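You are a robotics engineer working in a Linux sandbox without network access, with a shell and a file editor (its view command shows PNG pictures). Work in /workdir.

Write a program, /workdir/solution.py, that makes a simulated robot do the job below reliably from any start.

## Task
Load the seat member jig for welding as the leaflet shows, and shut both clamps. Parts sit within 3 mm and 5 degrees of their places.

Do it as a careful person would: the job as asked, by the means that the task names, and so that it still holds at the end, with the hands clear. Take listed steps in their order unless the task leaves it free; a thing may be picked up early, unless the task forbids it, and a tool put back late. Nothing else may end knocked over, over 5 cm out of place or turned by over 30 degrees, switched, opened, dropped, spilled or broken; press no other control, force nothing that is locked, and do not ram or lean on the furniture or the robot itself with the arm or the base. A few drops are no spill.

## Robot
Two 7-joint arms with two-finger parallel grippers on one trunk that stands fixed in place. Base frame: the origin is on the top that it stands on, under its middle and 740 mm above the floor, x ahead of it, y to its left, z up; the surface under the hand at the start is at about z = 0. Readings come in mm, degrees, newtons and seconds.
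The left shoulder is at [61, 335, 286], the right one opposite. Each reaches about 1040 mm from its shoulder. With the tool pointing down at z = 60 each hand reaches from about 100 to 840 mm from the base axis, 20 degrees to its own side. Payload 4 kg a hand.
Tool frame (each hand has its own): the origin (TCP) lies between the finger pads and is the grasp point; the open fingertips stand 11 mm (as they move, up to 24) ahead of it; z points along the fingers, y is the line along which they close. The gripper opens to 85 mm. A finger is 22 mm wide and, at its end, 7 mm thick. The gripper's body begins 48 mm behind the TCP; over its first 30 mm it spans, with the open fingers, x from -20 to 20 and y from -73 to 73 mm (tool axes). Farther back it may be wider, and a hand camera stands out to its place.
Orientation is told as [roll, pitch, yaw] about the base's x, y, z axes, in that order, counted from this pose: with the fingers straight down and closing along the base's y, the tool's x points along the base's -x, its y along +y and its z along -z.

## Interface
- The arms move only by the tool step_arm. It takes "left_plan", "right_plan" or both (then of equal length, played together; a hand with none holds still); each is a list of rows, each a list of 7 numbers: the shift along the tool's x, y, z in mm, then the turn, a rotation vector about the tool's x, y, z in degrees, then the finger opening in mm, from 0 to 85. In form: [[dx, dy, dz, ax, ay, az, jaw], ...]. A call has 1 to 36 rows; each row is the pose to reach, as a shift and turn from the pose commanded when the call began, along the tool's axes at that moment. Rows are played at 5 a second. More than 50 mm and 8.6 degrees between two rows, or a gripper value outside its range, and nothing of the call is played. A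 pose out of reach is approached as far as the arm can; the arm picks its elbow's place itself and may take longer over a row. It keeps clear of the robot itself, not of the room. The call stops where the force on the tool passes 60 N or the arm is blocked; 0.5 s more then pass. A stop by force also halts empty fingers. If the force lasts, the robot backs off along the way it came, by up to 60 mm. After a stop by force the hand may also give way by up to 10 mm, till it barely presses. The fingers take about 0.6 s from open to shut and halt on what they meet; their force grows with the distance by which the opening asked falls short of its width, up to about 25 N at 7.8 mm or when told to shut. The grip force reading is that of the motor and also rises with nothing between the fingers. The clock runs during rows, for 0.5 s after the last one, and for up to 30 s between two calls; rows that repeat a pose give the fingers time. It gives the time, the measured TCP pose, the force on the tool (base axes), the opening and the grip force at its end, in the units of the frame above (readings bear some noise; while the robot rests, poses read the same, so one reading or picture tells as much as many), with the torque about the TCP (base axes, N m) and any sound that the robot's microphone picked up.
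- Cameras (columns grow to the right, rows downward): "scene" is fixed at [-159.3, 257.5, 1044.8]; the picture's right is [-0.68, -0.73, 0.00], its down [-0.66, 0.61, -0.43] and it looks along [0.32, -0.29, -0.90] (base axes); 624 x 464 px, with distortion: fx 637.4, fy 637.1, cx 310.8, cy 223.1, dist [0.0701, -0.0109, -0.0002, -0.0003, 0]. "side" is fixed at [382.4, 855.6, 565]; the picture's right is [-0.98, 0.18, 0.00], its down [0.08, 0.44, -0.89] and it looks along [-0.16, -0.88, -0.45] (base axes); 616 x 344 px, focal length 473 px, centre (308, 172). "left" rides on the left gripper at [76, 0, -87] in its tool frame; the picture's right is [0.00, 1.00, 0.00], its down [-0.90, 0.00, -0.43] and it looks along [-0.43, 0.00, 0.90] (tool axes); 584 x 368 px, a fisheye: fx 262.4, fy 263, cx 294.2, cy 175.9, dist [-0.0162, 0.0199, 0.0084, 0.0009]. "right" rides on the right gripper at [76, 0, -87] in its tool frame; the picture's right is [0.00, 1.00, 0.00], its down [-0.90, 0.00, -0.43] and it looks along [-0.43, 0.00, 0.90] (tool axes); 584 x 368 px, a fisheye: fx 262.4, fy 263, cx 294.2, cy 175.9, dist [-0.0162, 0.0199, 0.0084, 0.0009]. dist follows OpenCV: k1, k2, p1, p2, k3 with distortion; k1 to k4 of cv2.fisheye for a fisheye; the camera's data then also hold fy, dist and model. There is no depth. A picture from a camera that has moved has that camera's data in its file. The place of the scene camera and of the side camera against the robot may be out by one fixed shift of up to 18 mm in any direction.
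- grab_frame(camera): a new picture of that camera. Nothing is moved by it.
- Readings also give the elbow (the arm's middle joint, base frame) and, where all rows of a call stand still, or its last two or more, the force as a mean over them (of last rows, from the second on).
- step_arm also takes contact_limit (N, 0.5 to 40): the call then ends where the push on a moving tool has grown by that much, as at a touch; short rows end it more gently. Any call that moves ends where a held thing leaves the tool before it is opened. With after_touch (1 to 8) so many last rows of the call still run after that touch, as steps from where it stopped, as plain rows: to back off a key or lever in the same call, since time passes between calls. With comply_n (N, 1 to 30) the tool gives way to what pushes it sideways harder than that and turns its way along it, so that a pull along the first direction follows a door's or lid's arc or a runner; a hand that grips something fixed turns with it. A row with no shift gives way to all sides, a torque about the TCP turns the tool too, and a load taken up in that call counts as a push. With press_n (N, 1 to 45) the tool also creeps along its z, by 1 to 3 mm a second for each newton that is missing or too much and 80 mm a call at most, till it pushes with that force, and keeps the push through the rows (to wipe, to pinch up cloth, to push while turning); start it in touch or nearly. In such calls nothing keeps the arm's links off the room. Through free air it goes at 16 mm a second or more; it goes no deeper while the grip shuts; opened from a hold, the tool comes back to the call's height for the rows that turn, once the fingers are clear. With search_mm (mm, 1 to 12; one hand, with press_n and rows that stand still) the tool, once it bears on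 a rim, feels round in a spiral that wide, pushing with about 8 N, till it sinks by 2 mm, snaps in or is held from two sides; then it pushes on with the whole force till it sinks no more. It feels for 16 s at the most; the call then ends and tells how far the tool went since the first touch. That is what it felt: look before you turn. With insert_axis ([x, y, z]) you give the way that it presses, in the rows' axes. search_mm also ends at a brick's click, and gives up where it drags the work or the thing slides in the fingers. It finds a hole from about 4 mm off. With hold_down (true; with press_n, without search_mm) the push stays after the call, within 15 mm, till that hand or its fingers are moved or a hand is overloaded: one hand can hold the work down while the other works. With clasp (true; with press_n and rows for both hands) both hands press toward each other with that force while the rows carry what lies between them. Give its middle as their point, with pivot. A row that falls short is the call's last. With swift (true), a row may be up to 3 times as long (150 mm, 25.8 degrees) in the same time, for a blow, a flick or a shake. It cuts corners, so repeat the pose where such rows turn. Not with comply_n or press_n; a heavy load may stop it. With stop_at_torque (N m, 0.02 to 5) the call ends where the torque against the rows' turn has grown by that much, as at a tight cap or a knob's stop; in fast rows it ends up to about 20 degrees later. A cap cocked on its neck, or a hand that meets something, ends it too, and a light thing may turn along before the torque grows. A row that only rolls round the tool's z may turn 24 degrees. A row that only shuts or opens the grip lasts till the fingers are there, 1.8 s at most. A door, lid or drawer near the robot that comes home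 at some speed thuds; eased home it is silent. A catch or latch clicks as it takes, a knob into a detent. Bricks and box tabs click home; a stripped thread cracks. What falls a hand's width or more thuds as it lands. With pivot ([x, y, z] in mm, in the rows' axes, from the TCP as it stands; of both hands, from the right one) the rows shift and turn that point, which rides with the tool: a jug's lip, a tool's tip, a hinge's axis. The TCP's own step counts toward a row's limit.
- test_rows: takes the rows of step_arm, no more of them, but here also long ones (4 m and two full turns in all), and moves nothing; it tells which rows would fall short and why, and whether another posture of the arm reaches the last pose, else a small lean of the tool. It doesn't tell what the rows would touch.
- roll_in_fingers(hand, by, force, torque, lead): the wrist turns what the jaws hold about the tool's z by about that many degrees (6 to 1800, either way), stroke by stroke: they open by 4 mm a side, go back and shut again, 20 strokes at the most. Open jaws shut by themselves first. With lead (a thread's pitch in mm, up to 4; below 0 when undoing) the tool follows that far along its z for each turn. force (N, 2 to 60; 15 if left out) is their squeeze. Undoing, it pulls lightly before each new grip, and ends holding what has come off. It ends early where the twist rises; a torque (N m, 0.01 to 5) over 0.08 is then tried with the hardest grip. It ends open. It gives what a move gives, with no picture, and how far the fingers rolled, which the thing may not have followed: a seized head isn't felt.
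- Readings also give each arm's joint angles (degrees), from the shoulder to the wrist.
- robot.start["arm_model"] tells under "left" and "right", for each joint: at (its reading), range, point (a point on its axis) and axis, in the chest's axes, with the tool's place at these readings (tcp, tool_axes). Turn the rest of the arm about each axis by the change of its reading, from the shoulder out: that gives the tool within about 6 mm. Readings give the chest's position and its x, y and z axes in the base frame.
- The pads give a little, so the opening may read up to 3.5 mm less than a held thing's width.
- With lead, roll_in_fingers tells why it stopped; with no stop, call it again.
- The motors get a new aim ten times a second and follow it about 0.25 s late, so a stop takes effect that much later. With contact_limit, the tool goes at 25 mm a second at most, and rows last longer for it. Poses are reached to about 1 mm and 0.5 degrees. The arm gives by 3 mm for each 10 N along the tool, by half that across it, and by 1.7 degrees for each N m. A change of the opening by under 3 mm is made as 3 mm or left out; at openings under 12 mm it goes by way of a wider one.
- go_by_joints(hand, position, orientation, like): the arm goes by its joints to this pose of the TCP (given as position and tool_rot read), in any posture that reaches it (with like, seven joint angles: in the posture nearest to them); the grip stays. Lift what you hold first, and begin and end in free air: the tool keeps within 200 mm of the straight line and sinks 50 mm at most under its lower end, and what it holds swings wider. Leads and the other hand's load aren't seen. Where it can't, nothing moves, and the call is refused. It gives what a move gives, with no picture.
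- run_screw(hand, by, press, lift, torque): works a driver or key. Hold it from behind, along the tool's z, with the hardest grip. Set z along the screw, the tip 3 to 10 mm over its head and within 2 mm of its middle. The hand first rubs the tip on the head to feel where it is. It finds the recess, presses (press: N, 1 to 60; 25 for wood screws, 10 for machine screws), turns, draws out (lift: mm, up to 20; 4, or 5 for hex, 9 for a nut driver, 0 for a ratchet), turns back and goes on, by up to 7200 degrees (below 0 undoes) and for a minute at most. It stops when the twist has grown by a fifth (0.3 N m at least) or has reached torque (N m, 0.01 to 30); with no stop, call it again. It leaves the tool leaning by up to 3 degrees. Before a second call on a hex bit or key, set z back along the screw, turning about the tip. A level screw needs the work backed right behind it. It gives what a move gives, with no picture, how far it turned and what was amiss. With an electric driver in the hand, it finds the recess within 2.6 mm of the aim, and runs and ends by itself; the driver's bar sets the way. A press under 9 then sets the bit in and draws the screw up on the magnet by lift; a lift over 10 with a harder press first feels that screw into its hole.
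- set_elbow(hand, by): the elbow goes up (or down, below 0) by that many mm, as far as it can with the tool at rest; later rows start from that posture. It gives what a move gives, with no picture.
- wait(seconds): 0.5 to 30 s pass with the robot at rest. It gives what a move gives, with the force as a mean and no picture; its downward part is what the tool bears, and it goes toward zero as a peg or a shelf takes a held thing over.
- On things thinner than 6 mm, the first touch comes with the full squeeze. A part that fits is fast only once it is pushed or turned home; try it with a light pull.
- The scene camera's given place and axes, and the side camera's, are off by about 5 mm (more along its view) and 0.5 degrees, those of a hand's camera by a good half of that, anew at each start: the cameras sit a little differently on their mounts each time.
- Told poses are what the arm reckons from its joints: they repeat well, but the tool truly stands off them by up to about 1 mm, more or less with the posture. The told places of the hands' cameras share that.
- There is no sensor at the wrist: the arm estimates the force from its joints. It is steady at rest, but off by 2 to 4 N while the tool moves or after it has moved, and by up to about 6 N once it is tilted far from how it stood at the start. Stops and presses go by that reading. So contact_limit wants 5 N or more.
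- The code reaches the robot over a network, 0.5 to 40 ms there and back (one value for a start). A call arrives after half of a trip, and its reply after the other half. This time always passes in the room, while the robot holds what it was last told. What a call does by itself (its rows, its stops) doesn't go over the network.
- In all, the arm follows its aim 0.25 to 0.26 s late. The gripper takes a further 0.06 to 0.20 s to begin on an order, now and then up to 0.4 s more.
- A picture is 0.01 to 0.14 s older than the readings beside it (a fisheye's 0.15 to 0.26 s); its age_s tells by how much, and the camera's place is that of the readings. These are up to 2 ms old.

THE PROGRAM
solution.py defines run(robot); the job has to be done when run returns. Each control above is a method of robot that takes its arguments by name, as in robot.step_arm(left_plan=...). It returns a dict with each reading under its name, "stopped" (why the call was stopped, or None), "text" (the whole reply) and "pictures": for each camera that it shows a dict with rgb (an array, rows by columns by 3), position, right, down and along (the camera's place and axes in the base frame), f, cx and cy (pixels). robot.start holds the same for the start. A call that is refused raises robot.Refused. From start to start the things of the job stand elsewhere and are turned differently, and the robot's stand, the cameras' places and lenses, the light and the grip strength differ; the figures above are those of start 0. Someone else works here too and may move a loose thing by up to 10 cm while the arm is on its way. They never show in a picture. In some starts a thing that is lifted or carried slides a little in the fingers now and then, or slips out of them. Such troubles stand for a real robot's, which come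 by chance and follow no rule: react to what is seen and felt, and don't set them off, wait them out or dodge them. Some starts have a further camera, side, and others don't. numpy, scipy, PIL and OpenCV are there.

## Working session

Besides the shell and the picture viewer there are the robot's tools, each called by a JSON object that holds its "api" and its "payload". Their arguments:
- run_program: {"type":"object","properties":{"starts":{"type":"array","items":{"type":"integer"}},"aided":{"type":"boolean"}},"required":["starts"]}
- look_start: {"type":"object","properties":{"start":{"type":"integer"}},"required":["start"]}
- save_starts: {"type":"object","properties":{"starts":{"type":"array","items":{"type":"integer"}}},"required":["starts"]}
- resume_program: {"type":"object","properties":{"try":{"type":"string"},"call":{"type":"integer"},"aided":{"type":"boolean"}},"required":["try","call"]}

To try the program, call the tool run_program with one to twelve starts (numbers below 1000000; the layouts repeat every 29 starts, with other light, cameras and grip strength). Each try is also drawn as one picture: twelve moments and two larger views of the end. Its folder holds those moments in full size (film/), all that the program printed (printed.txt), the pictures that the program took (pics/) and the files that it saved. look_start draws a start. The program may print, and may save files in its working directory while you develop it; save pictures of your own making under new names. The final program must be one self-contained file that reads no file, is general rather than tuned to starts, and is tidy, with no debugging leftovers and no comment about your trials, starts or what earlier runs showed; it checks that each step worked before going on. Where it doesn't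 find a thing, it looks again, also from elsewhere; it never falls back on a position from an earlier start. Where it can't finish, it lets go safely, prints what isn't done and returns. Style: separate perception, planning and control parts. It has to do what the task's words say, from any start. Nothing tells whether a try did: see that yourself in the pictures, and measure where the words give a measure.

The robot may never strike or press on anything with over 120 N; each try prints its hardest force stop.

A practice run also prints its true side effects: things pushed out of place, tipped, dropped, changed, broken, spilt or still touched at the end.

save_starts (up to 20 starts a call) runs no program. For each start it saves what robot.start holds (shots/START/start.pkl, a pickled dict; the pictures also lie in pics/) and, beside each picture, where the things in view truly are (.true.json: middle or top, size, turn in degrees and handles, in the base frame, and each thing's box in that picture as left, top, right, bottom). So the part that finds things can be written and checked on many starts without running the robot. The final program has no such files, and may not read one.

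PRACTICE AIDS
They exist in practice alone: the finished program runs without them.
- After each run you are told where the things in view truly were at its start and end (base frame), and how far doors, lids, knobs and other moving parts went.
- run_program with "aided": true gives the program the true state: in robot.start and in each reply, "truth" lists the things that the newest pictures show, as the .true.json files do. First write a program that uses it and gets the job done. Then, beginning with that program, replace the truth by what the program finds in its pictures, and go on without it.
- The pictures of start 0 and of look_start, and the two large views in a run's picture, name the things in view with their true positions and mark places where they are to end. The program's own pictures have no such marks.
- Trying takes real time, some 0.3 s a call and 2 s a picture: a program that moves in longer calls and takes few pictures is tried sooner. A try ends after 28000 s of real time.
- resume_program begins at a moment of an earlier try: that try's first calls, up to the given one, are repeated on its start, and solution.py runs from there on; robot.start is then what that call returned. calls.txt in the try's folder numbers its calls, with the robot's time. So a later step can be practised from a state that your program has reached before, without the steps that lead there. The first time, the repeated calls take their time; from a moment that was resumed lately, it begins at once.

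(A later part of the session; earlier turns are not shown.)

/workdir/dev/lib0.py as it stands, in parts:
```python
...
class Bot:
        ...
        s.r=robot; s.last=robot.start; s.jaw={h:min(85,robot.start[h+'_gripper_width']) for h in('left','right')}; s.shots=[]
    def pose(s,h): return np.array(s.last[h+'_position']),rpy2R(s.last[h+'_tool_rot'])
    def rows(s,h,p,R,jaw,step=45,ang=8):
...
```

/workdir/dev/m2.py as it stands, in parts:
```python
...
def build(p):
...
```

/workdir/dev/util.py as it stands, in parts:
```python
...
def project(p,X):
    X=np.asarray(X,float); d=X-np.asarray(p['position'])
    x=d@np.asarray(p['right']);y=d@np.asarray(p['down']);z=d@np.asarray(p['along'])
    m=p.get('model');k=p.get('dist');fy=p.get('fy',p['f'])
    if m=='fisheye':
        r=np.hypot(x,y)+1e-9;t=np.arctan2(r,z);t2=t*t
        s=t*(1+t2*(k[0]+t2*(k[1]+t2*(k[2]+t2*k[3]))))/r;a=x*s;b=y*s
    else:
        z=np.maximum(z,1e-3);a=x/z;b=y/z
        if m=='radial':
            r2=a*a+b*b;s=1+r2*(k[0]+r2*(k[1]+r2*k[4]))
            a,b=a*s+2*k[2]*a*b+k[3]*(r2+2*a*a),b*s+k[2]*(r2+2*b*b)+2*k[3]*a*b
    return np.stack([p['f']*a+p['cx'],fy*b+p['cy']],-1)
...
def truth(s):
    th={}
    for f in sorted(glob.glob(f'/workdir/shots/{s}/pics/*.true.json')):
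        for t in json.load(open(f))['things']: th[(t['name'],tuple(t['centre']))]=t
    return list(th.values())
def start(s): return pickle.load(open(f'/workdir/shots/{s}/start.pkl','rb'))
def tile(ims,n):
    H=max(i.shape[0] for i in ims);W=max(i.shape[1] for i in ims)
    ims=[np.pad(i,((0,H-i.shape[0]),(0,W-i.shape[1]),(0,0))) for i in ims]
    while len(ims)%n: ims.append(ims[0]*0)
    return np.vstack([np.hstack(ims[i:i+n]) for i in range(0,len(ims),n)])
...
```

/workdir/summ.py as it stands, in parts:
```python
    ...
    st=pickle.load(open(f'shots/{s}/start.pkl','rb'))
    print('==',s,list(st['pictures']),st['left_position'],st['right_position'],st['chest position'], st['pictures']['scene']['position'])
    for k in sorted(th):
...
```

View /workdir/pics/m.png

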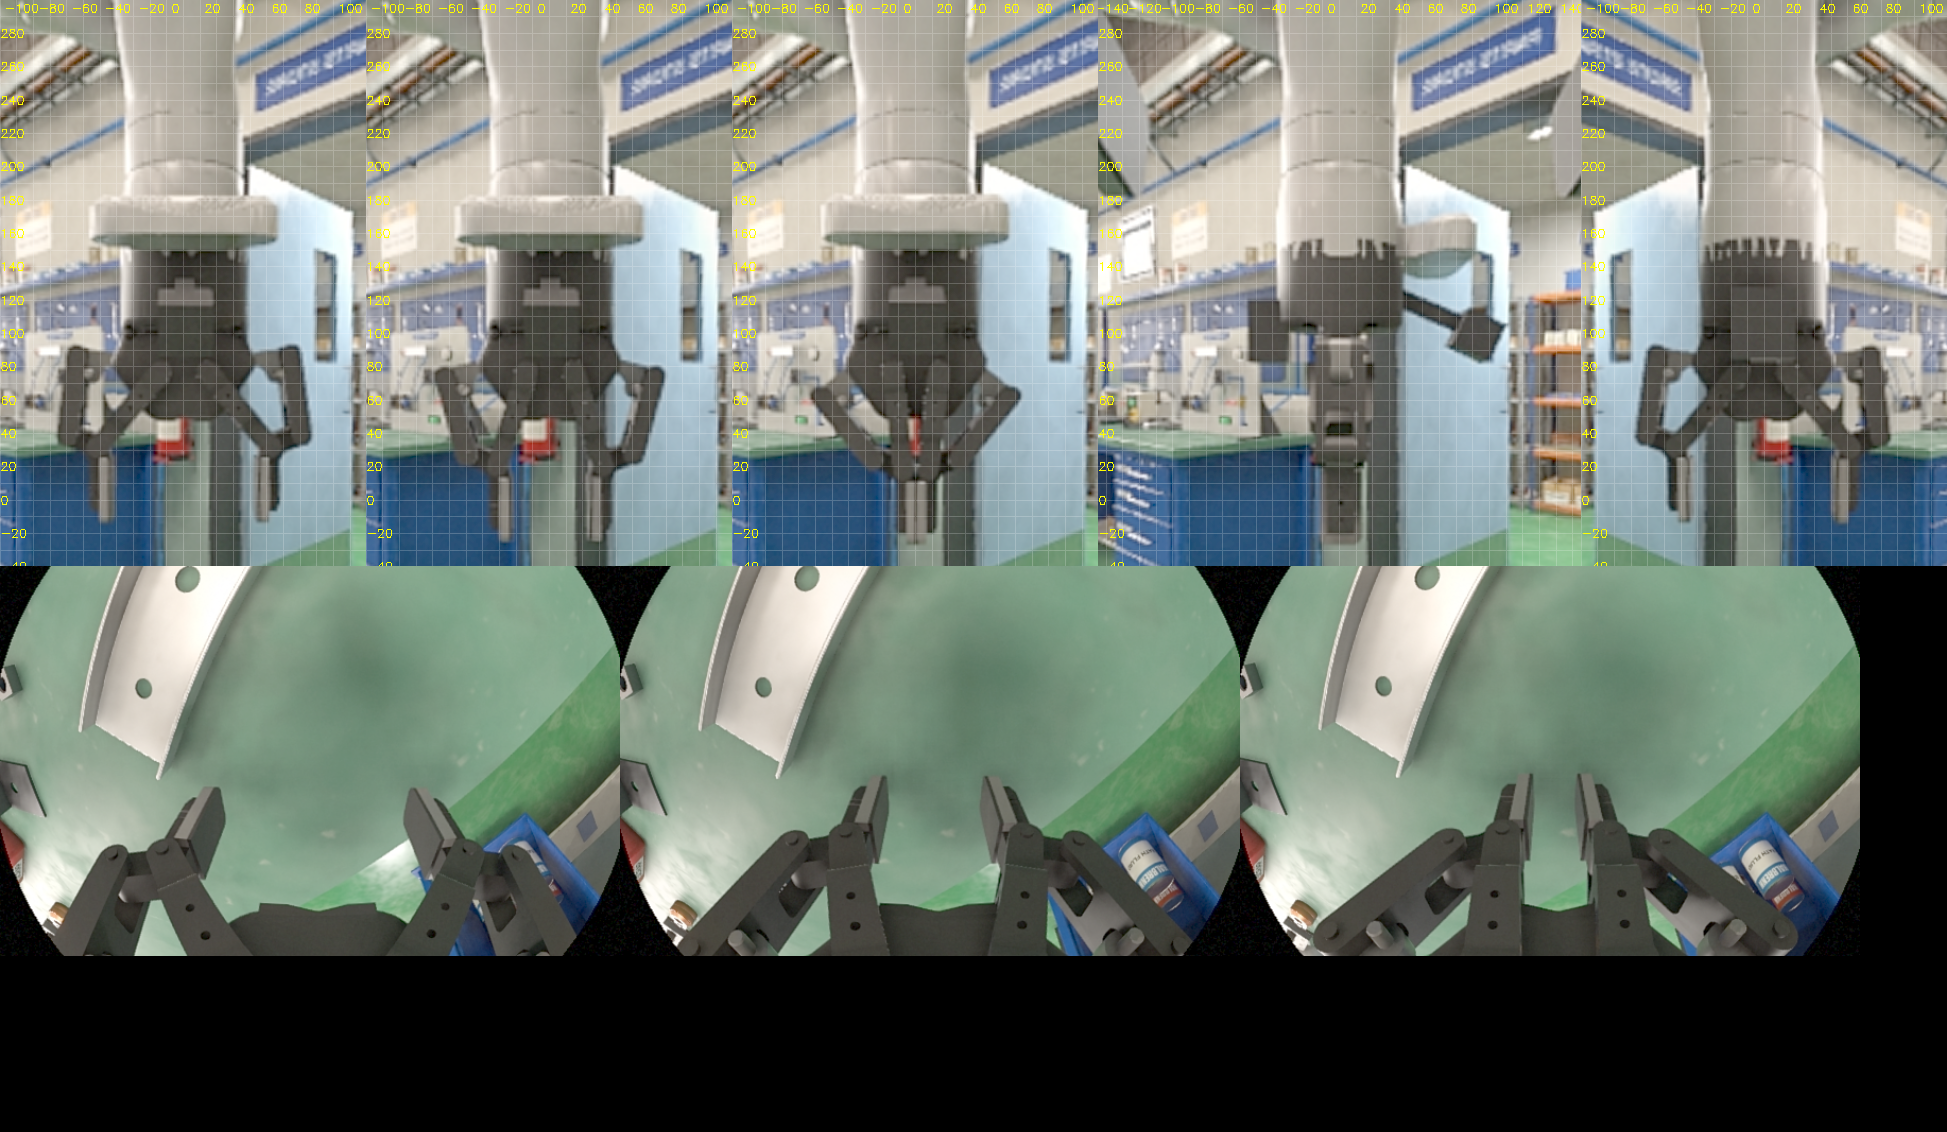

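```bash
cd /workdir
python3 - <<'E'
import sys;sys.path.insert(0,'dev')
from util import *
D={}
for s in range(29):
    T=truth(s);r=np.array([t['pivot'] for t in T if t['name'].startswith('red hold')][0]);y=np.array([t['pivot'] for t in T if t['name'].startswith('yellow hold')][0])
    o=(r+y)/2;u=(y-r)/np.linalg.norm(y-r);v=np.cross([0,0,1],u)
    for t in T: D.setdefault(t['name'],[]).append(((t['centre']-o)@u,(t['centre']-o)@v))
    L=min([t for t in T if t['name']=='leaflet'],key=lambda t:np.linalg.norm(o-t['centre']));D.setdefault('L',[]).append(((L['centre']-o)@u,(L['centre']-o)@v))
for k,v in D.items(): print(k,np.min(v,0).round(),np.max(v,0).round())
def green(rgb):
    c=np.log(cv2.GaussianBlur(rgb.astype(np.float32),(0,0),.7)+20)
    return c[...,1]-np.maximum(c[...,0],c[...,2]-.0),c[...,1]-c[...,0],c[...,1]-c[...,2]
ims=[]
for s,c in((7,'scene'),(2,'scene'),(11,'scene'),(8,'scene'),(0,'right'),(7,'left'),(14,'right'),(24,'right')):
    rgb=start(s)['pictures'][c]['rgb'];m,a,b=green(rgb)
    g=np.minimum(a,b+.15)
    ims+=[cv2.resize(rgb[:,:,::-1],None,fx=.75,fy=.75),cv2.resize(cv2.applyColorMap(np.clip((g+.1)/.6*255,0,255).astype(np.uint8),cv2.COLORMAP_TURBO),None,fx=.75,fy=.75)]
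cv2.imwrite('pics/m.png',tile(ims,4))
E
```

```text
pressed channel [-128. -235.] [ 123. -116.]
dark angle bracket [-394. -271.] [123.  47.]
gold bridge bracket [ -48. -249.] [318. -23.]
large weld nut [-385. -272.] [-11. 107.]
leaflet [-640.  179.] [114. 224.]
red hold-down clamp [-210.   -1.] [-209.    0.]
yellow hold-down clamp [209.  -1.] [209.   0.]
red scrap tray [-490.  -81.] [-489.  -80.]
L [-99. 183.] [114. 224.]
copper crown [-540. -201.] [-540. -200.]
burnt pin [-668. -195.] [-667. -194.]
white pin [-716. -194.] [-716. -194.]
```

View /workdir/pics/m.png

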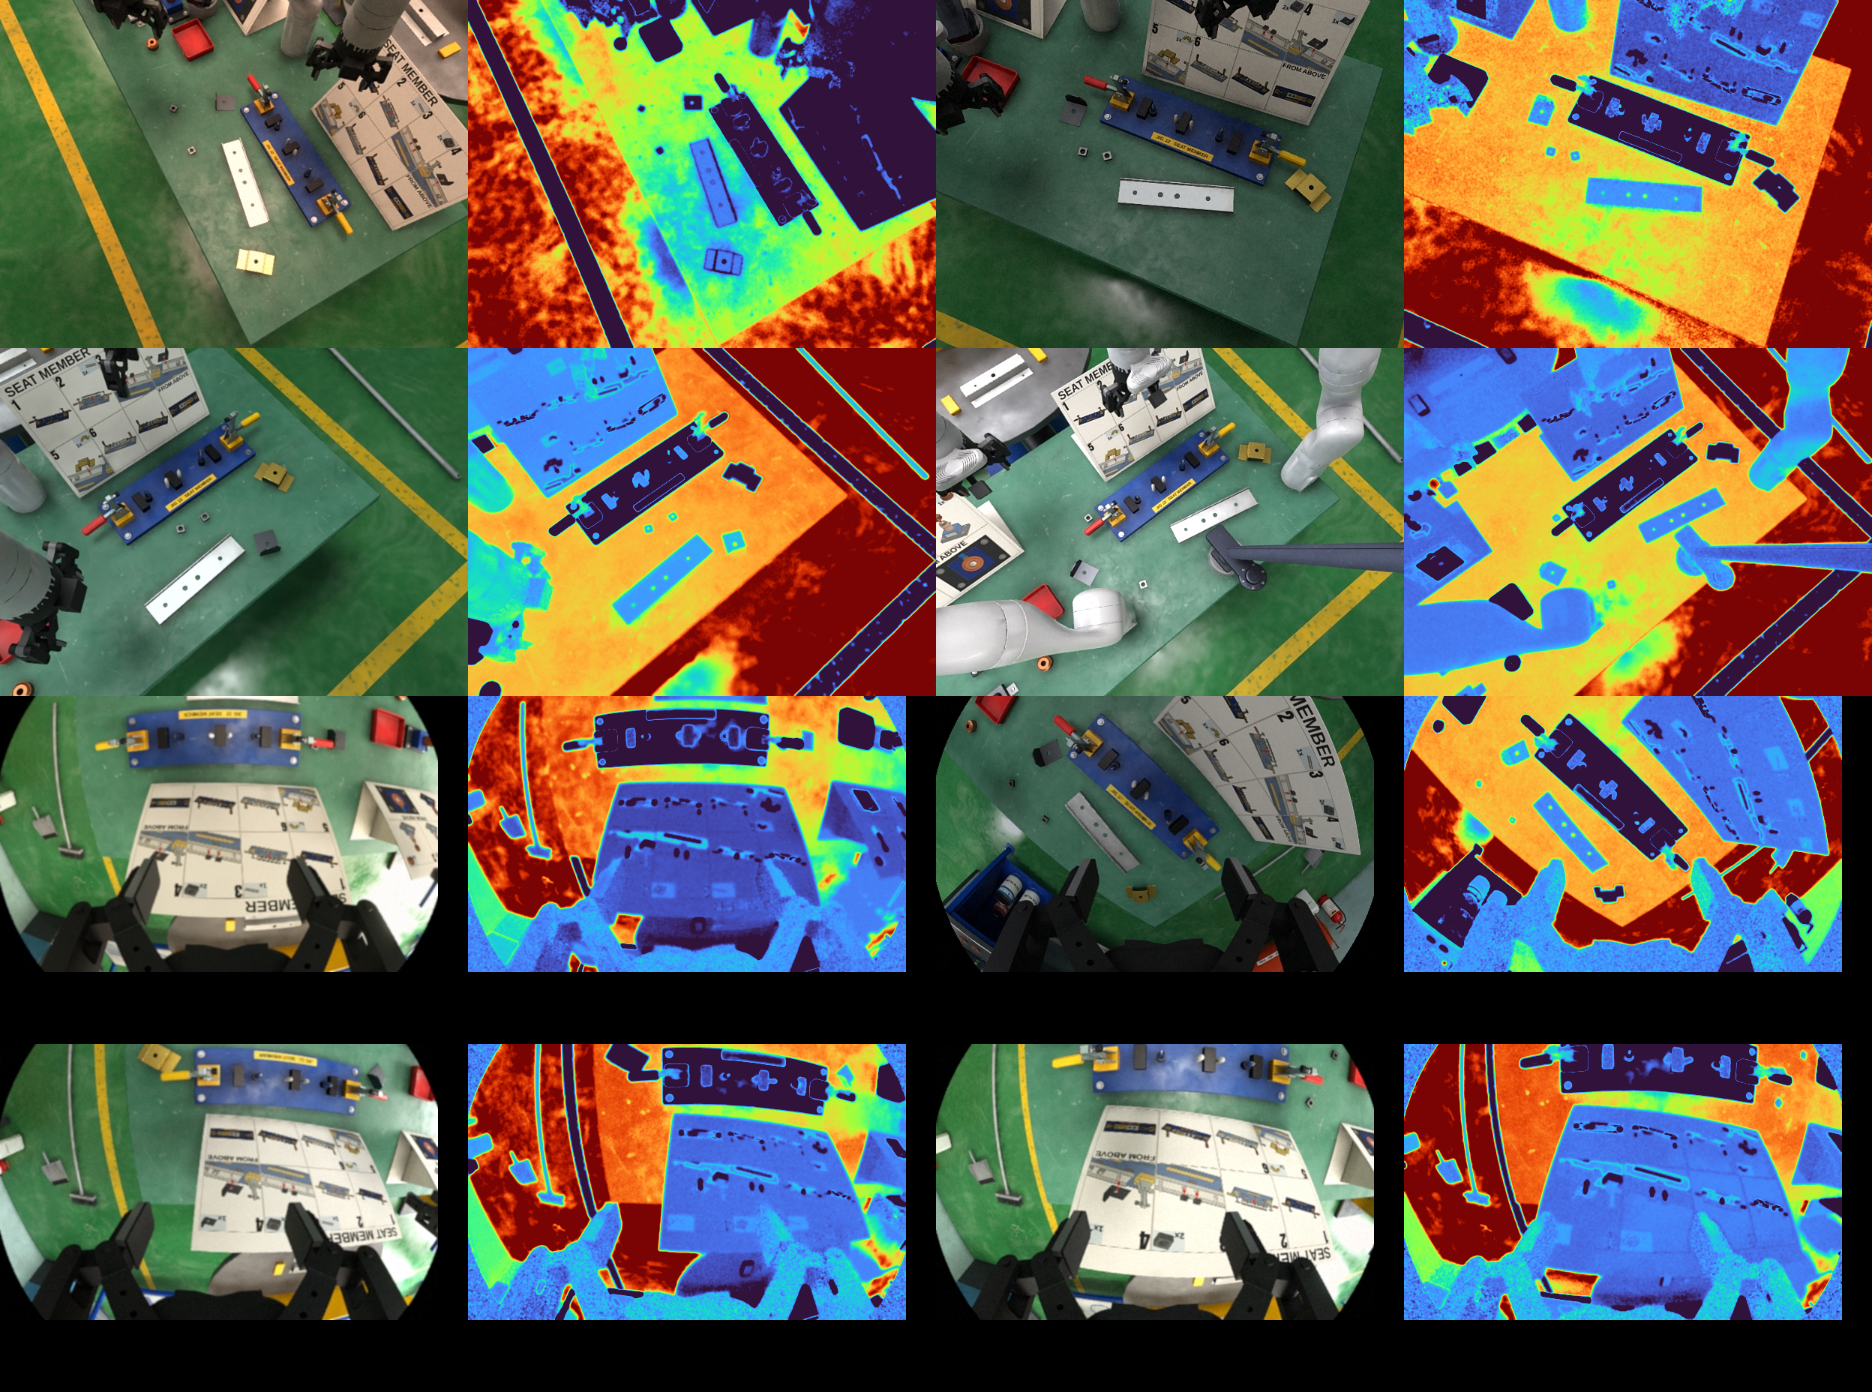

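```bash
cd /workdir; cat > dev/a_models.py <<'E'
"""Load the seat member jig as its leaflet shows, and shut both clamps.

The leaflet's steps: the channel over the four pins, a weld nut on each white
pin, the angle bracket on the pin by the red clamp with its upright toward the
middle, the bridge bracket on the pin by the yellow clamp, both clamps shut.

The file has five parts: shapes, perception, planning, control and the job.
Lengths are in mm and angles in degrees; a pose is a 4 x 4 matrix.
"""
import itertools
from dataclasses import dataclass
from functools import lru_cache

import cv2
import numpy as np
from scipy import ndimage
from scipy.spatial.transform import Rotation

HANDS = ("left", "right")


# =============================================================================
# Shapes: poses, and models of the jig, the parts and the gripper
# =============================================================================

UP = np.array([0.0, 0.0, 1.0])
FINGERS_DOWN = np.diag([-1.0, 1.0, -1.0, 1.0])


def pose(position=(0, 0, 0), rpy=(0, 0, 0)):
    result = np.eye(4)
    result[:3, :3] = Rotation.from_euler("xyz", rpy, degrees=True).as_matrix()
    result[:3, 3] = position
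    return result


def tool_pose(position, rpy):
    """The pose of a tool whose orientation is given as the robot tells it."""
    return pose(position, rpy) @ FINGERS_DOWN


def tool_rpy(tool):
    return Rotation.from_matrix((tool @ FINGERS_DOWN)[:3, :3]).as_euler("xyz", degrees=True)


def twist(values):
    """A pose from a shift and a rotation vector."""
    result = np.eye(4)
    result[:3, :3] = Rotation.from_rotvec(values[3:], degrees=True).as_matrix()
    result[:3, 3] = values[:3]
    return result


def twist_of(frame):
    return np.r_[frame[:3, 3], Rotation.from_matrix(frame[:3, :3]).as_rotvec(degrees=True)]


def inverse(frame):
    result = np.eye(4)
    result[:3, :3] = frame[:3, :3].T
    result[:3, 3] = -frame[:3, :3].T @ frame[:3, 3]
    return result


def shifted(frame, shift):
    result = frame.copy()
    result[:3, 3] += shift
    return result


def transform(frame, points):
    return np.asarray(points, float) @ frame[:3, :3].T + frame[:3, 3]


def separation(first, second):
    """The distance and the angle between two poses."""
    step = twist_of(inverse(first) @ second)
    return np.linalg.norm(step[:3]), np.linalg.norm(step[3:])


def unit(vectors):
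    return vectors / (np.linalg.norm(vectors, axis=-1, keepdims=True) + 1e-9)


def wrap(angle):
    return (angle + 180) % 360 - 180


def heading(vector):
    return np.degrees(np.arctan2(vector[1], vector[0]))


def direction(angle):
    return np.array([np.cos(np.radians(angle)), np.sin(np.radians(angle)), 0.0])


class Solid:
    """A convex body between two parallel polygons with equally many corners."""

    def __init__(self, corners):
        self.corners = corners = np.asarray(corners, float)
        n = len(corners) // 2
        faces = [(i, (i + 1) % n, i + n) for i in range(n)]
        faces += [(k, k + n // 3, k + 2 * n // 3) for k in (0, n)]
        a, b, c = corners[np.array(faces).T]
        normals = unit(np.cross(b - a, c - a))
        self.normals = normals * np.sign(np.sum((a - corners.mean(0)) * normals, 1))[:, None]
        self.offsets = np.sum(self.normals * a, 1)
        self.edges = [edge for i in range(n) for edge in (
            (i, (i + 1) % n, i, n), (i + n, (i + 1) % n + n, i, n + 1), (i, i + n, i, (i - 1) % n))]
        self.low, self.high = corners.min(0), corners.max(0)

    def moved(self, frame):
        return Solid(transform(frame, self.corners))

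    def distance(self, points):
        """A lower bound of the distance to the body; below 0 inside it."""
        return (points @ self.normals.T - self.offsets).max(1)

    def ray_entry(self, eye, points):
        """How far toward each point a ray from the eye enters the body, as a fraction."""
        rate = (points - eye) @ self.normals.T
        crossing = (self.offsets - self.normals @ eye) / np.where(rate == 0, 1e-9, rate)
        entry = np.where(rate < 0, crossing, -np.inf).max(1)
        leave = np.where(rate < 0, np.inf, crossing).min(1)
        return np.where((entry < leave) & (leave > 0), entry, np.inf)

    def edge_points(self, spacing):
        return np.vstack([np.linspace(a, b, int(np.linalg.norm(b - a) / spacing) + 2)
                          for a, b in (self.corners[list(edge[:2])] for edge in self.edges)])


def prism(polygon, axis, start, end):
    polygon = np.asarray(polygon, float)
    return Solid(np.vstack([np.insert(polygon, axis, level, 1) for level in (start, end)]))


def rectangle(x0, x1, y0, y1):
    return np.array([(x0, y0), (x1, y0), (x1, y1), (x0, y1)], float)


def box(x0, x1, y0, y1, z0, z1):
    return prism(rectangle(x0, x1, y0, y1), 2, z0, z1)


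def circle(x, radius, corners=16):
    angles = (np.arange(corners) + 0.5) * 2 * np.pi / corners
    return np.c_[x + radius * np.cos(angles), radius * np.sin(angles)]


def at_height(polygon, z):
    return np.insert(polygon, 2, z, 1)


class Shape:
    """Solids, and the rims of holes or labels on their faces, sampled along their edges."""

    def __init__(self, solids, rims=(), spacing=3.0):
        self.solids, self.rims = solids, rims
        edges = [(*solid.corners[[a, b]], *solid.normals[[f, g]], False)
                 for solid in solids for a, b, f, g in solid.edges]
        for rim, normal in rims:
            edges += [(a, b, normal, normal, True) for a, b in zip(rim, np.roll(rim, -1, 0))]
        samples = []
        for a, b, first, second, is_rim in edges:
            count = max(1, int(np.linalg.norm(b - a) / spacing))
            samples += [np.r_[a + (b - a) * (k + 0.5) / count, unit(b - a), first, second, is_rim]
                        for k in range(count)]
        samples = np.array(samples)
        self.points, self.tangents, self.first_face, self.second_face = np.split(samples[:, :12], 4, 1)
        self.is_rim = samples[:, 12] > 0
        self.corners = np.vstack([solid.corners for solid in solids])
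        self.low, self.high = self.corners.min(0), self.corners.max(0)
        self.middle = (self.low + self.high) / 2

    def ray_entry(self, eye, points):
        return np.min([solid.ray_entry(eye, points) for solid in self.solids], 0)

    def distance(self, points, within=25.0):
        """The distance from each point to the shape, where that is small."""
        result = np.full(len(points), within)
        close = np.flatnonzero(np.all((points > self.low - within) & (points < self.high + within), 1))
        for solid in self.solids:
            near = close[np.all((points[close] > solid.low - within) & (points[close] < solid.high + within), 1)]
            if len(near):
                result[near] = np.minimum(result[near], solid.distance(points[near]))
        return result

    def outline(self, eye):
        """The samples that an eye sees as an outline or a rim."""
        sight = eye - self.points
        first, second = np.sum(sight * self.first_face, 1) > 0, np.sum(sight * self.second_face, 1) > 0
        chosen = np.flatnonzero(np.where(self.is_rim, first, first != second))
        outward = unit(np.cross(self.tangents[chosen], sight[chosen]))
        faces = self.first_face[chosen] + self.second_face[chosen]
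        outward *= np.sign(np.sum(outward * faces, 1))[:, None]
        beside = self.points[chosen] + np.where(self.is_rim[chosen, None], 0.1 * faces, 0.4 * outward)
        behind = np.where(self.is_rim[chosen], 0.0, 3.0) / np.linalg.norm(sight[chosen], axis=1)
        return chosen[self.ray_entry(eye, beside) > 1 + behind]


def holes(centres, radii, bottom, top):
    """Both rims of each hole through a level face."""
    return [(at_height(circle(x, radius), z), side * UP)
            for x, radius in zip(centres, radii) for z, side in ((bottom, -1), (top, 1))]


# The jig's frame lies under its middle: x runs from the red clamp to the yellow one.
PLATE_TOP, REST_TOP, SHEET = 16.0, 35.5, 2.0
PIN_X = (-94.0, -36.0, 2.0, 72.0)
PIN_TOP = (63.0, 58.0, 58.0, 81.0)
PIN_TAPER = 8.0
PIVOT_X, PIVOT_Z = 172.0, 66.0
CLAMP_OPEN = 95.0
CLAMP_SIDES = {"red": -1, "yellow": 1}
HANDLE_START, HANDLE_END, HANDLE_RADIUS = 36.0, 94.0, 9.2
LABEL = rectangle(-75.3, 75.3, -60.3, -41.7)


def clamp_mount(side):
    """The frame of a clamp's pivot in the jig's frame; its x points away from the middle."""
    return pose((side * PIVOT_X, 0, PIVOT_Z), (0, 0, 0 if side > 0 else 180))


def build_jig():
    solids = [box(-204.7, 204.7, -64.8, 64.8, 0, PLATE_TOP)]
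    solids += [box(x - 10.7, x + 10.7, -23.8, 23.8, PLATE_TOP - 1, REST_TOP) for x in (-116, -17, 110)]
    solids += [prism(circle(x, 9), 2, PLATE_TOP, 34) for x in (PIN_X[0], PIN_X[3])]
    for x, top in zip(PIN_X, PIN_TOP):
        solids.append(prism(circle(x, 5), 2, PLATE_TOP, top - PIN_TAPER))
        solids.append(Solid(np.vstack([at_height(circle(x, 5), top - PIN_TAPER), at_height(circle(x, 1.5), top)])))
    for side in CLAMP_SIDES.values():
        solids.append(box(side * 150.6, side * 195.7, -21.7, 21.7, PLATE_TOP, 38))
        solids.append(prism([(-20, -28), (20, -28), (8, 8.5), (-8, 8.5)], 1, -9, 9).moved(clamp_mount(side)))
    return Shape(solids, [(at_height(LABEL, PLATE_TOP), UP)], spacing=4.0)


JIG = build_jig()

# A clamp's lever, shut, about its pivot: handle, stem, arm, pad and the pad's screw.
LEVER = Shape([prism(circle(0, HANDLE_RADIUS, 8), 2, HANDLE_START, HANDLE_END),
               box(-7, 7, -4, 4, 0, HANDLE_START), box(-64, 6, -5.6, 5.6, -6, 6),
               prism(circle(-56, 6.5, 8), 2, -25, -15), prism(circle(-56, 3, 8), 2, -15, 16)])


def lever_pose(jig, side, angle):
    return jig @ clamp_mount(side) @ pose(rpy=(0, angle, 0))


@dataclass(frozen=True)
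class Grip:
    """Two opposite faces by which a part can be held: their axis, and the box between them."""
    axis: int
    low: tuple
    high: tuple
    penalty: float = 0.0

    @property
    def width(self):
        return self.high[self.axis] - self.low[self.axis]


@dataclass(frozen=True, eq=False)
class Kind:
    """A kind of part. It looks the same after a turn by period; lies lists how it can rest."""
    name: str
    shape: Shape
    period: int
    grips: tuple
    lies: tuple
    golden: bool = False

    def resting(self, lie, x, y, yaw, level=0.0):
        """Its pose when it rests in this way with its middle over (x, y)."""
        turned = pose(rpy=(0, 0, yaw)) @ pose(rpy=lie)
        middle = transform(turned, self.shape.middle)
        return shifted(turned, (x - middle[0], y - middle[1], level - transform(turned, self.shape.corners)[:, 2].min()))

    def twins(self, frame):
        return [frame @ pose(rpy=(0, 0, turn)) for turn in range(0, 360, self.period)]


UPRIGHT = (0, 0, 0)

CHANNEL = Kind(
    "channel",
    Shape([box(-130, 130, -29, 29, 0, SHEET), box(-130, 130, 27, 29, 0, 15), box(-130, 130, -29, -27, 0, 15)],
          holes(PIN_X, (5.25, 6.25, 6.25, 5.25), 0, SHEET)),
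    360, tuple(Grip(1, (x - 20, -29, 0), (x + 20, 29, 16), abs(x) / 8) for x in (0, -20, 20)),
    (UPRIGHT, (180, 0, 0), (90, 0, 0), (-90, 0, 0)))

NUT = Kind(
    "weld nut",
    Shape([box(-9.4, 9.4, -9.4, 9.4, 0, 10)], holes((0,), (5.8,), 0, 10), spacing=1.5),
    90, tuple(Grip(axis, (-9.5, -9.5, 0), (9.5, 9.5, 10)) for axis in (0, 1)),
    (UPRIGHT, (90, 0, 0)))

ANGLE_HOLE = 4.4
ANGLE = Kind(
    "angle bracket",
    Shape([box(-29, 29, -25.4, 25.4, 0, SHEET),
           prism([(-25.4, 0), (25.4, 0), (25.4, 25), (12, 41.5), (-12, 41.5), (-25.4, 25)], 0, 27, 29)],
          holes((ANGLE_HOLE,), (5.3,), 0, SHEET), spacing=2.0),
    360, (Grip(0, (27, -20, 17), (29, 20, 42)), Grip(1, (8, -25.5, 0), (40, 25.5, 25), 4.0)),
    (UPRIGHT, (0, 90, 0), (90, 0, 0), (-90, 0, 0), (0, -144.5, 0)))

BRIDGE = Kind(
    "bridge bracket",
    Shape([box(-23, 23, -25.4, 25.4, 23, 25)]
          + [box(side * 21, side * 23, -25.4, 25.4, 0, 25) for side in (-1, 1)]
          + [box(side * 21, side * 48.2, -25.4, 25.4, 0, SHEET) for side in (-1, 1)],
          holes((0,), (5.3,), 23, 25), spacing=2.0),
    180, (Grip(0, (-23, -25, 3), (23, 25, 25)), Grip(1, (-23, -25.5, 13), (23, 25.5, 25), 4.0)),
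    (UPRIGHT, (180, 0, 0), (90, 0, 0)), golden=True)

CHANNEL_FLOOR = REST_TOP + SHEET


@dataclass(frozen=True, eq=False)
class Seat:
    """A part's place in the jig's frame, and how far above it the part is clear of its pins."""
    name: str
    kind: Kind
    place: np.ndarray
    entry: float


SEATS = (
    Seat("the channel", CHANNEL, pose((0, 0, REST_TOP)), PIN_TOP[3] - REST_TOP),
    Seat("the first weld nut", NUT, pose((PIN_X[1], 0, CHANNEL_FLOOR)), PIN_TOP[1] - CHANNEL_FLOOR),
    Seat("the second weld nut", NUT, pose((PIN_X[2], 0, CHANNEL_FLOOR)), PIN_TOP[2] - CHANNEL_FLOOR),
    Seat("the angle bracket", ANGLE, pose((PIN_X[0] - ANGLE_HOLE, 0, CHANNEL_FLOOR)), PIN_TOP[0] - CHANNEL_FLOOR),
    Seat("the bridge bracket", BRIDGE, pose((PIN_X[3], 0, CHANNEL_FLOOR)), PIN_TOP[3] - CHANNEL_FLOOR - 23))

JAW_OPEN = 85.0
PAD_HALF_WIDTH, PAD_LENGTH = 11.0, 37.5


def fingertip_reach(opening):
    """How far the fingertips stand ahead of the TCP; they swing forward as they shut."""
    return float(np.interp(opening, (0, 20, 32, 45, 60, 72, 85), (24.0, 24.2, 23.6, 22.1, 19.2, 15.7, 10.9)))


@lru_cache(maxsize=None)
def gripper_solids(opening):
    """The gripper in the tool's frame, as pairs of a solid and the clearance that it should keep."""
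    tip, inner = fingertip_reach(opening), opening / 2
    elbow_y, elbow_z = np.interp(opening, (0, 45, 85), (62, 67, 70)), np.interp(opening, (0, 45, 85), (-60, -73, -86))
    solids = [(box(-20, 20, -42, 42, -102, -48), 4.0), (box(-54, -30, -20, 20, -122, -81), 6.0),
              (box(62, 102, -18, 18, -118, -80), 6.0), (box(30, 84, -48, 48, -175, -145), 8.0),
              (prism(circle(0, 45, 8), 2, -310, -100), 8.0)]
    for side in (-1, 1):
        link = np.array([(inner + 2, tip - 39), (inner + 14, tip - 38), (inner + 31, tip - 44),
                         (elbow_y, elbow_z), (38, -95), (min(inner + 2, 15), -75)])
        solids += [(box(-11, 11, side * inner, side * (inner + 7.5), tip - PAD_LENGTH, tip), 1.0),
                   (box(-8, 8, side * (inner + 7), side * (inner + 12.5), tip - 39, tip - 9), 0.5),
                   (prism(link * (side, 1), 0, -18, 18), 3.0)]
    return solids


@lru_cache(maxsize=None)
def gripper_shape(opening):
    return Shape([solid for solid, _ in gripper_solids(opening)], spacing=50.0)
E
cat > dev/b1_views.py <<'E'


# =============================================================================
# Perception: pictures, fitting shapes to their edges, finding things
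# =============================================================================

class View:
    """One picture, with its camera's geometry. mounts holds each camera's correction."""

    def __init__(self, camera, picture, mounts, tool=None, opening=JAW_OPEN):
        self.camera, self.mounts, self.tool = camera, mounts, tool
        self.gripper = None if tool is None else gripper_shape(round(opening))
        self.rgb = np.asarray(picture["rgb"], np.float32)
        self.lens = {key: picture.get(key) for key in ("f", "fy", "cx", "cy", "dist", "model")}
        self.told = np.eye(4)
        axes = np.column_stack([picture["right"], picture["down"], picture["along"]])
        self.told[:3, :3] = Rotation.from_matrix(axes).as_matrix()
        self.told[:3, 3] = picture["position"]
        self.tones = np.sqrt(self.rgb * 255 + 800)
        self.usable = self._usable_pixels()
        self.bare = self._bare_table()

    @property
    def frame(self):
        return self.told @ twist(self.mounts.get(self.camera, np.zeros(6)))

    @property
    def eye(self):
        return self.frame[:3, 3]

    def project(self, points):
        """Pixel coordinates of points in the base frame; far outside for what is out of sight."""
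        x, y, z = np.moveaxis(transform(inverse(self.frame), points), -1, 0)
        lens, k = self.lens, self.lens["dist"]
        if lens["model"] == "fisheye":
            radius = np.hypot(x, y) + 1e-9
            angle = np.minimum(np.arctan2(radius, z), 1.5)
            scale = angle * np.polyval([k[3], k[2], k[1], k[0], 1], angle ** 2) / radius
            a, b = x * scale, y * scale
        else:
            depth = np.maximum(z, np.hypot(x, y) / 1.5 + 1e-9)
            a, b = x / depth, y / depth
            if k is not None:
                r2 = a * a + b * b
                scale = np.polyval([k[4], k[1], k[0], 1], r2)
                a, b = (a * scale + 2 * k[2] * a * b + k[3] * (r2 + 2 * a * a),
                        b * scale + k[2] * (r2 + 2 * b * b) + 2 * k[3] * a * b)
        return np.stack([lens["f"] * a + lens["cx"], (lens["fy"] or lens["f"]) * b + lens["cy"]], -1)

    def pixel_size(self, point):
        """How many mm one pixel spans at this point."""
        return np.linalg.norm(point - self.eye) / self.lens["f"]

    def sees(self, points):
        return sample(self.usable, self.project(points)) > 0.5

    def _usable_pixels(self):
        """1 inside the lens's circle and beside the hand's own fingers."""
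        usable = np.zeros(self.rgb.shape[:2], np.uint8)
        usable[2:-2, 2:-2] = 1
        if self.lens["model"] == "fisheye":
            rows, columns = np.indices(usable.shape)
            usable[np.hypot(columns - self.lens["cx"], rows - self.lens["cy"]) > 1.06 * self.lens["f"]] = 0
        if self.gripper is not None:
            margin = 2 if self.camera in self.mounts else 20
            for solid in self.gripper.solids:
                if solid.high[2] > -50:
                    pixels = self.project(transform(self.tool, solid.edge_points(10)))
                    hull = cv2.convexHull(np.round(pixels).astype(np.int32))
                    cv2.fillConvexPoly(usable, hull, 0)
                    cv2.polylines(usable, [hull], True, 0, 2 * margin)
        return usable.astype(np.float32)

    def _bare_table(self):
        """From 0 on things to 1 on the bare green table top."""
        logs = np.log(cv2.GaussianBlur(self.rgb, (0, 0), 0.6) + 20)
        red, green, blue = np.moveaxis(logs, -1, 0)
        greenness = np.minimum(green - red, green - blue + 0.15)
        like_table = (greenness > 0.15) & (green - blue < 0.33) & (green - blue > 0.05) & (self.usable > 0)
        level = np.median(greenness[like_table]) if like_table.sum() > 500 else 0.33
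        return np.clip((greenness - level + 0.16) / 0.14 + 0.5, 0, 1).astype(np.float32)


def sample(image, pixels, smooth=cv2.INTER_LINEAR):
    """The image's values at these pixel coordinates; 0 outside of it."""
    flat = np.reshape(pixels, (-1, 2)).astype(np.float32)
    padded = np.pad(flat, ((0, 512 - len(flat) % 512), (0, 0))).reshape(-1, 512, 2)
    values = cv2.remap(image, padded, None, smooth)
    return values.reshape(-1, *image.shape[2:])[:len(flat)].reshape(*np.shape(pixels)[:-1], *image.shape[2:])


def level_grid(corner, size, step, z=0.0):
    """Points of a level grid; its first index runs along y and its second along x."""
    x, y = np.meshgrid(corner[0] + step * np.arange(size[0]), corner[1] + step * np.arange(size[1]))
    return np.stack([x, y, np.full_like(x, z, float)], -1)


@dataclass
class Edges:
    """A shape's outline in one view, and the picture's edges that were found beside it."""
    view: View
    points: np.ndarray
    normals: np.ndarray
    found: np.ndarray
    weights: np.ndarray
    is_rim: np.ndarray

    def misses(self, frame):
        return np.sum((self.found - self.view.project(transform(frame, self.points))) * self.normals, 1)


def find_edges(view, shape, frame, reach, hiders=()):
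    """Look for the picture's edges up to reach pixels beside the shape's outline."""
    eye = view.eye
    chosen = shape.outline(transform(inverse(frame), eye))
    points = transform(frame, shape.points[chosen])
    visible = view.sees(points)
    for other, other_frame in hiders:
        back = inverse(other_frame)
        visible &= other.ray_entry(transform(back, eye), transform(back, points + 2 * unit(eye - points))) > 1
    chosen, points = chosen[visible], points[visible]
    pixels = view.project(points)
    along = unit(view.project(points + 0.5 * shape.tangents[chosen] @ frame[:3, :3].T) - pixels)
    normals = np.c_[-along[:, 1], along[:, 0]]
    steps = np.arange(-reach - 1, reach + 1.01, 0.25)
    lines = pixels[:, None] + normals[:, None] * steps[:, None]
    profile = np.mean([sample(view.tones, lines + k * along[:, None], cv2.INTER_CUBIC) for k in (-1, 0, 1)], 0)
    contrast = np.linalg.norm(profile[:, 6:] - profile[:, :-6], axis=2)
    before, here, after, steps = contrast[:, :-2], contrast[:, 1:-1], contrast[:, 2:], steps[4:-4]
    merit = np.where((here > before) & (here >= after), here * np.exp(-(steps / reach) ** 2), 0)
    best = np.arange(len(merit)), merit.argmax(1)
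    bend = np.minimum(before[best] - 2 * here[best] + after[best], -1e-6)
    offsets = steps[best[1]] + np.clip(0.125 * (before[best] - after[best]) / bend, -0.25, 0.25)
    weights = np.where(merit[best] > 0, np.clip((here[best] - 4) / 8, 0, 1), 0)
    return Edges(view, shape.points[chosen], normals, pixels + normals * offsets[:, None], weights,
                 shape.is_rim[chosen])


def twist_rates(edges, frame, about):
    """How fast each outline point crosses its edge as the shape shifts and turns in the frame about."""
    points = transform(frame, edges.points)
    pixels = edges.view.project(points)
    rates = np.column_stack([np.sum((edges.view.project(points + 0.1 * axis) - pixels) * edges.normals, 1) / 0.1
                             for axis in about[:3, :3].T])
    return np.hstack([rates, np.radians(np.cross(transform(inverse(about), points), rates))])


ON_TABLE = np.array([20.0, 20.0, 1e-3, 1e-3, 1e-3, 20.0])
MOUNT_DOUBT = np.array([4.0, 4.0, 4.0, 0.35, 0.35, 0.35])
EDGE_DOUBT = 2.0


def fit_shape(views, shape, frame, reaches, doubt=ON_TABLE, axes=None, hiders=(), calibrate=()):
    """Move the shape till its outline lies on the pictures' edges.

    doubt tells how far it may shift along and turn about the frame axes (by default
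    the base's axes at its middle). The mounts of the cameras named in calibrate are
    fitted along with it.
    """
    axes = pose(transform(frame, shape.middle)) if axes is None else axes
    mounts = views[0].mounts
    placed = lambda values: axes @ twist(values[:6]) @ inverse(axes) @ frame
    values = np.concatenate([np.zeros(6)] + [mounts.get(camera, np.zeros(6)) for camera in calibrate])
    stiffness = (EDGE_DOUBT / np.concatenate(
        [doubt] + [MOUNT_DOUBT * (1 if camera in HANDS else 2.5) for camera in calibrate])) ** 2
    for reach in reaches:
        now, blocks = placed(values), []
        for view in views:
            edges = find_edges(view, shape, now, reach, hiders)
            rates = np.zeros((len(edges.points), len(values)))
            rates[:, :6] = twist_rates(edges, now, axes)
            if view.camera in calibrate:
                first = 6 + 6 * calibrate.index(view.camera)
                rates[:, first:first + 6] = -twist_rates(edges, now, view.frame)
            blocks.append((rates, edges.misses(now), edges.weights))
        rates, misses, weights = (np.concatenate(column) for column in zip(*blocks))
        step = np.zeros(len(values))
        for spread in reach * np.array([1.0, 0.6, 0.4, 0.3, 0.25, 0.25]):
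            robust = weights / (1 + ((misses - rates @ step) / spread) ** 2)
            step = np.linalg.solve(rates.T @ (rates * robust[:, None]) + np.diag(stiffness),
                                   rates.T @ (robust * misses) - stiffness * values)
        values = values + step
        for index, camera in enumerate(calibrate):
            mounts[camera] = values[6 + 6 * index:12 + 6 * index]
    return placed(values)


def edge_support(views, shape, frame, hiders=()):
    """The share of the shape's visible outline and rims that lies on the pictures' edges."""
    found = [find_edges(view, shape, frame, 2.5, hiders) for view in views]
    hits = np.concatenate([edges.weights * np.exp(-(edges.misses(frame) / 1.1) ** 2) for edges in found])
    is_rim = np.concatenate([edges.is_rim for edges in found])
    if len(hits) < 12:
        return 0.0
    return float(np.mean([hits[group].mean() for group in (is_rim, ~is_rim) if group.sum() >= 6]))


def spot_jig(views):
    """The jig's rough pose, from its blue plate and its yellow label and blocks; None if unseen."""
    step, corner, half = 5.0, (-300.0, -1000.0), 45
    grid = level_grid(corner, (280, 400), step, PLATE_TOP)
    blue, yellow, weight = (np.zeros(grid.shape[:2], np.float32) for _ in range(3))
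    for view in views:
        pixels = view.project(grid)
        red_, green_, blue_ = np.moveaxis(np.log(sample(view.rgb, pixels) + 20), -1, 0)
        seen = sample(view.usable, pixels)
        blue += seen * ((blue_ - red_ > 0.3) & (blue_ - green_ > 0.15))
        yellow += seen * ((red_ - blue_ > 0.6) & (green_ - blue_ > 0.45))
        weight += seen
    blue, yellow = blue / np.maximum(weight, 1), yellow / np.maximum(weight, 1)
    best = (0.0, None)
    around = level_grid((-half * step,) * 2, (2 * half + 1,) * 2, step)
    for yaw in range(0, 360, 3):
        x, y, _ = np.moveaxis(transform(pose(rpy=(0, 0, -yaw)), around), -1, 0)
        plate, rim = (abs(x) < 205) & (abs(y) < 65), (abs(x) < 220) & (abs(y) < 80)
        label = (abs(x) < 75) & (abs(y + 51) < 9)
        blocks = (abs(abs(x) - PIVOT_X) < 23) & (abs(y) < 22)
        mean = lambda mask: (mask / mask.sum()).astype(np.float32)
        score = (cv2.filter2D(blue, -1, mean(plate & ~label & ~blocks) - mean(rim & ~plate))
                 + cv2.filter2D(yellow, -1, 0.5 * mean(label) + 0.3 * mean(blocks) - 0.8 * mean(plate)))
        if score.max() > best[0]:
            x, y, _ = grid[np.unravel_index(score.argmax(), score.shape)]
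            best = (score.max(), pose((x, y, 0), (0, 0, yaw)))
    return best[1] if best[0] > 0.4 else None
E
cat > dev/t1.py <<'E'
import sys,time;sys.path.insert(0,'dev')
from util import *
exec(open('dev/a_models.py').read()+open('dev/b1_views.py').read())
np.set_printoptions(precision=2,suppress=True,linewidth=200)
def truejig(s):
    T=truth(s);r=np.array([t['pivot'] for t in T if t['name'].startswith('red hold')][0]);y=np.array([t['pivot'] for t in T if t['name'].startswith('yellow hold')][0])
    return pose((r+y)/2*[1,1,0],(0,0,heading(y-r)))
if __name__=='__main__':
  for s in range(0,29):
    st=start(s);m={};t=time.time()
    V=[View(c,p,m,tool_pose(st[c+'_position'],st[c+'_tool_rot']) if c in HANDS else None) for c,p in st['pictures'].items() if c!='side']
    j=spot_jig(V);t1=time.time()-t
    lev=[(LEVER,lever_pose(j,k,95)) for k in(-1,1)]
    j2=fit_shape(V,JIG,j,(10,8,6,4,3,2),hiders=lev,calibrate=('scene','left','right'))
    print(s,twist_of(inverse(truejig(s))@j)[[0,1,5]],twist_of(inverse(truejig(s))@j2)[[0,1,5]],[round(edge_support([v],JIG,j2,lev),2) for v in V],m['left'],round(t1,1),round(time.time()-t,1))
E
python3 dev/t1.py
```

```text
0 [ 0.  0. -0.] [-0.52  0.99 -0.13] [0.89, 0.73, 0.76] [ 1.43  2.89 -1.54 -0.1  -0.03 -0.11] 1.1 1.3
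1 [-6.01  1.05  0.12] [-0.74  0.85  0.09] [0.86, 0.85, 0.85] [-0.11  3.88 -4.63  0.    0.17 -0.28] 1.0 1.2
2 [-6.01  1.05  0.12] [-0.92  1.74  0.12] [0.92, 0.87, 0.83] [ 0.33  2.12 -3.87 -0.02 -0.06 -0.  ] 1.0 1.2
3 [-6.01  1.05  0.12] [-3.03  0.18  0.18] [0.91, 0.76, 0.87] [ 0.94 -0.56 -2.57 -0.03 -0.02 -0.02] 1.0 1.2
4 [-5.  0. -0.] [-1.41 -2.44  0.2 ] [0.93, 0.82, 0.87] [ 1.4   0.62 -4.14 -0.12 -0.15  0.02] 1.0 1.2
5 [-6.01  1.05  0.12] [-2.28 -3.79 -0.  ] [0.91, 0.9, 0.81] [ 2.    2.03 -2.68 -0.27 -0.04  0.08] 1.0 1.2
6 [-2.47 -2.48  0.12] [ 0.22 -2.25 -0.04] [0.86, 0.92, 0.85] [ 0.85  2.12 -5.93 -0.04 -0.13  0.12] 1.0 1.2
7 [1.06 1.06 0.12] [ 4.02 -0.13  0.16] [0.88, 0.91, 0.87] [ 0.77  1.88 -5.5  -0.13  0.14  0.11] 0.9 1.1
8 [-5.  5. -0.] [ 1.15  1.02 -0.06] [0.93, 0.83, 0.85] [ 3.65  4.15 -5.18 -0.1  -0.22 -0.1 ] 0.9 1.1
9 [-2.47 -2.48  0.12] [ 2.17 -1.1  -0.22] [0.9, 0.88, 0.81] [ 0.74  3.81 -2.94 -0.08 -0.03  0.13] 1.0 1.2
10 [10.  5. -0.] [ 2.62  1.72 -0.03] [0.9, 0.86, 0.9] [-0.22  2.07 -1.6  -0.05 -0.27  0.07] 0.9 1.1
11 [1.04 8.13 0.12] [-1.54  4.31  0.12] [0.89, 0.83, 0.89] [ 3.18 -2.12 -0.19  0.05  0.18  0.2 ] 1.0 1.2
12 [ 0.  0. -0.] [-0.08  0.76 -0.05] [0.9, 0.89, 0.92] [ 0.14  0.96 -1.52 -0.04 -0.06 -0.2 ] 1.0 1.1
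13 [ 0.  5. -0.] [1.62 0.49 0.03] [0.93, 0.88, 0.93] [ 1.57  2.26  3.28 -0.18  0.26 -0.12] 0.9 1.1
14 [ 0.  5. -0.] [ 0.06 -2.36  0.02] [0.87, 0.72, 0.81] [ 1.73 -0.97  0.36 -0.05 -0.17  0.31] 0.9 1.1
15 [-2.47 -2.48  0.12] [-0.23  0.81 -0.01] [0.87, 0.92, 0.8] [ 0.69  1.8  -3.77 -0.01 -0.02 -0.29] 0.9 1.1
16 [-0. -5. -0.] [ 7.08 -1.14  0.36] [0.9, 0.85, 0.95] [ 1.32 -1.38  0.79  0.03  0.09  0.12] 1.0 1.1
17 [1.06 1.06 0.12] [-0.96  0.98  0.12] [0.93, 0.89, 0.83] [ 2.25  1.03 -1.1   0.01  0.11 -0.03] 1.0 1.2
18 [-5.66  0.71  0.  ] [-2.97  3.    0.12] [0.89, 0.91, 0.76] [ 1.28 -0.12  1.23 -0.03  0.09  0.02] 1.0 1.2
19 [ 5.  0. -0.] [ 0.62 -0.9  -0.06] [0.82, 0.88, 0.94] [-0.79  2.32  1.48 -0.15 -0.09  0.04] 1.0 1.2
20 [1.06 1.06 0.12] [-0.97  2.82  0.18] [0.91, 0.94, 0.85] [ 0.84 -1.66  6.59  0.01  0.19  0.02] 1.0 1.2
21 [ 5.  0. -0.] [ 2.46 -1.22  0.02] [0.9, 0.85, 0.89] [ 1.44 -1.1   1.68 -0.07  0.02  0.09] 1.0 1.2
22 [1.06 1.06 0.12] [ 1.02  3.85 -0.18] [0.92, 0.66, 0.77] [ 2.32  0.58  1.19 -0.07  0.02  0.15] 1.0 1.2
23 [-2.47 -2.48  0.12] [-2.66 -1.62  0.2 ] [0.9, 0.94, 0.85] [ 2.25  1.47 -2.28 -0.04  0.05  0.01] 1.0 1.2
24 [-5.  0. -0.] [ 0.14 -0.53 -0.29] [0.88, 0.79, 0.85] [ 0.62  1.61  0.17 -0.18 -0.24 -0.03] 1.0 1.1
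25 [-2.12 -2.83  0.  ] [ 0.85 -1.47  0.07] [0.86, 0.89, 0.87] [ 0.38  0.13 -1.69  0.06 -0.08 -0.11] 1.0 1.1
26 [ 4.6  -2.47  0.12] [ 0.64  0.78 -0.03] [0.86, 0.78, 0.81] [1.16 0.54 0.74 0.07 0.01 0.01] 0.9 1.1
27 [-2.48  4.59  0.12] [-0.35  1.31  0.04] [0.93, 0.73, 0.82] [ 2.51 -0.39 -5.08 -0.06 -0.1   0.08] 0.9 1.1
28 [ 5.  0. -0.] [ 2.16 -1.17 -0.02] [0.91, 0.86, 0.87] [-1.34  1.5  -0.7   0.    0.05 -0.06] 0.9 1.1
```

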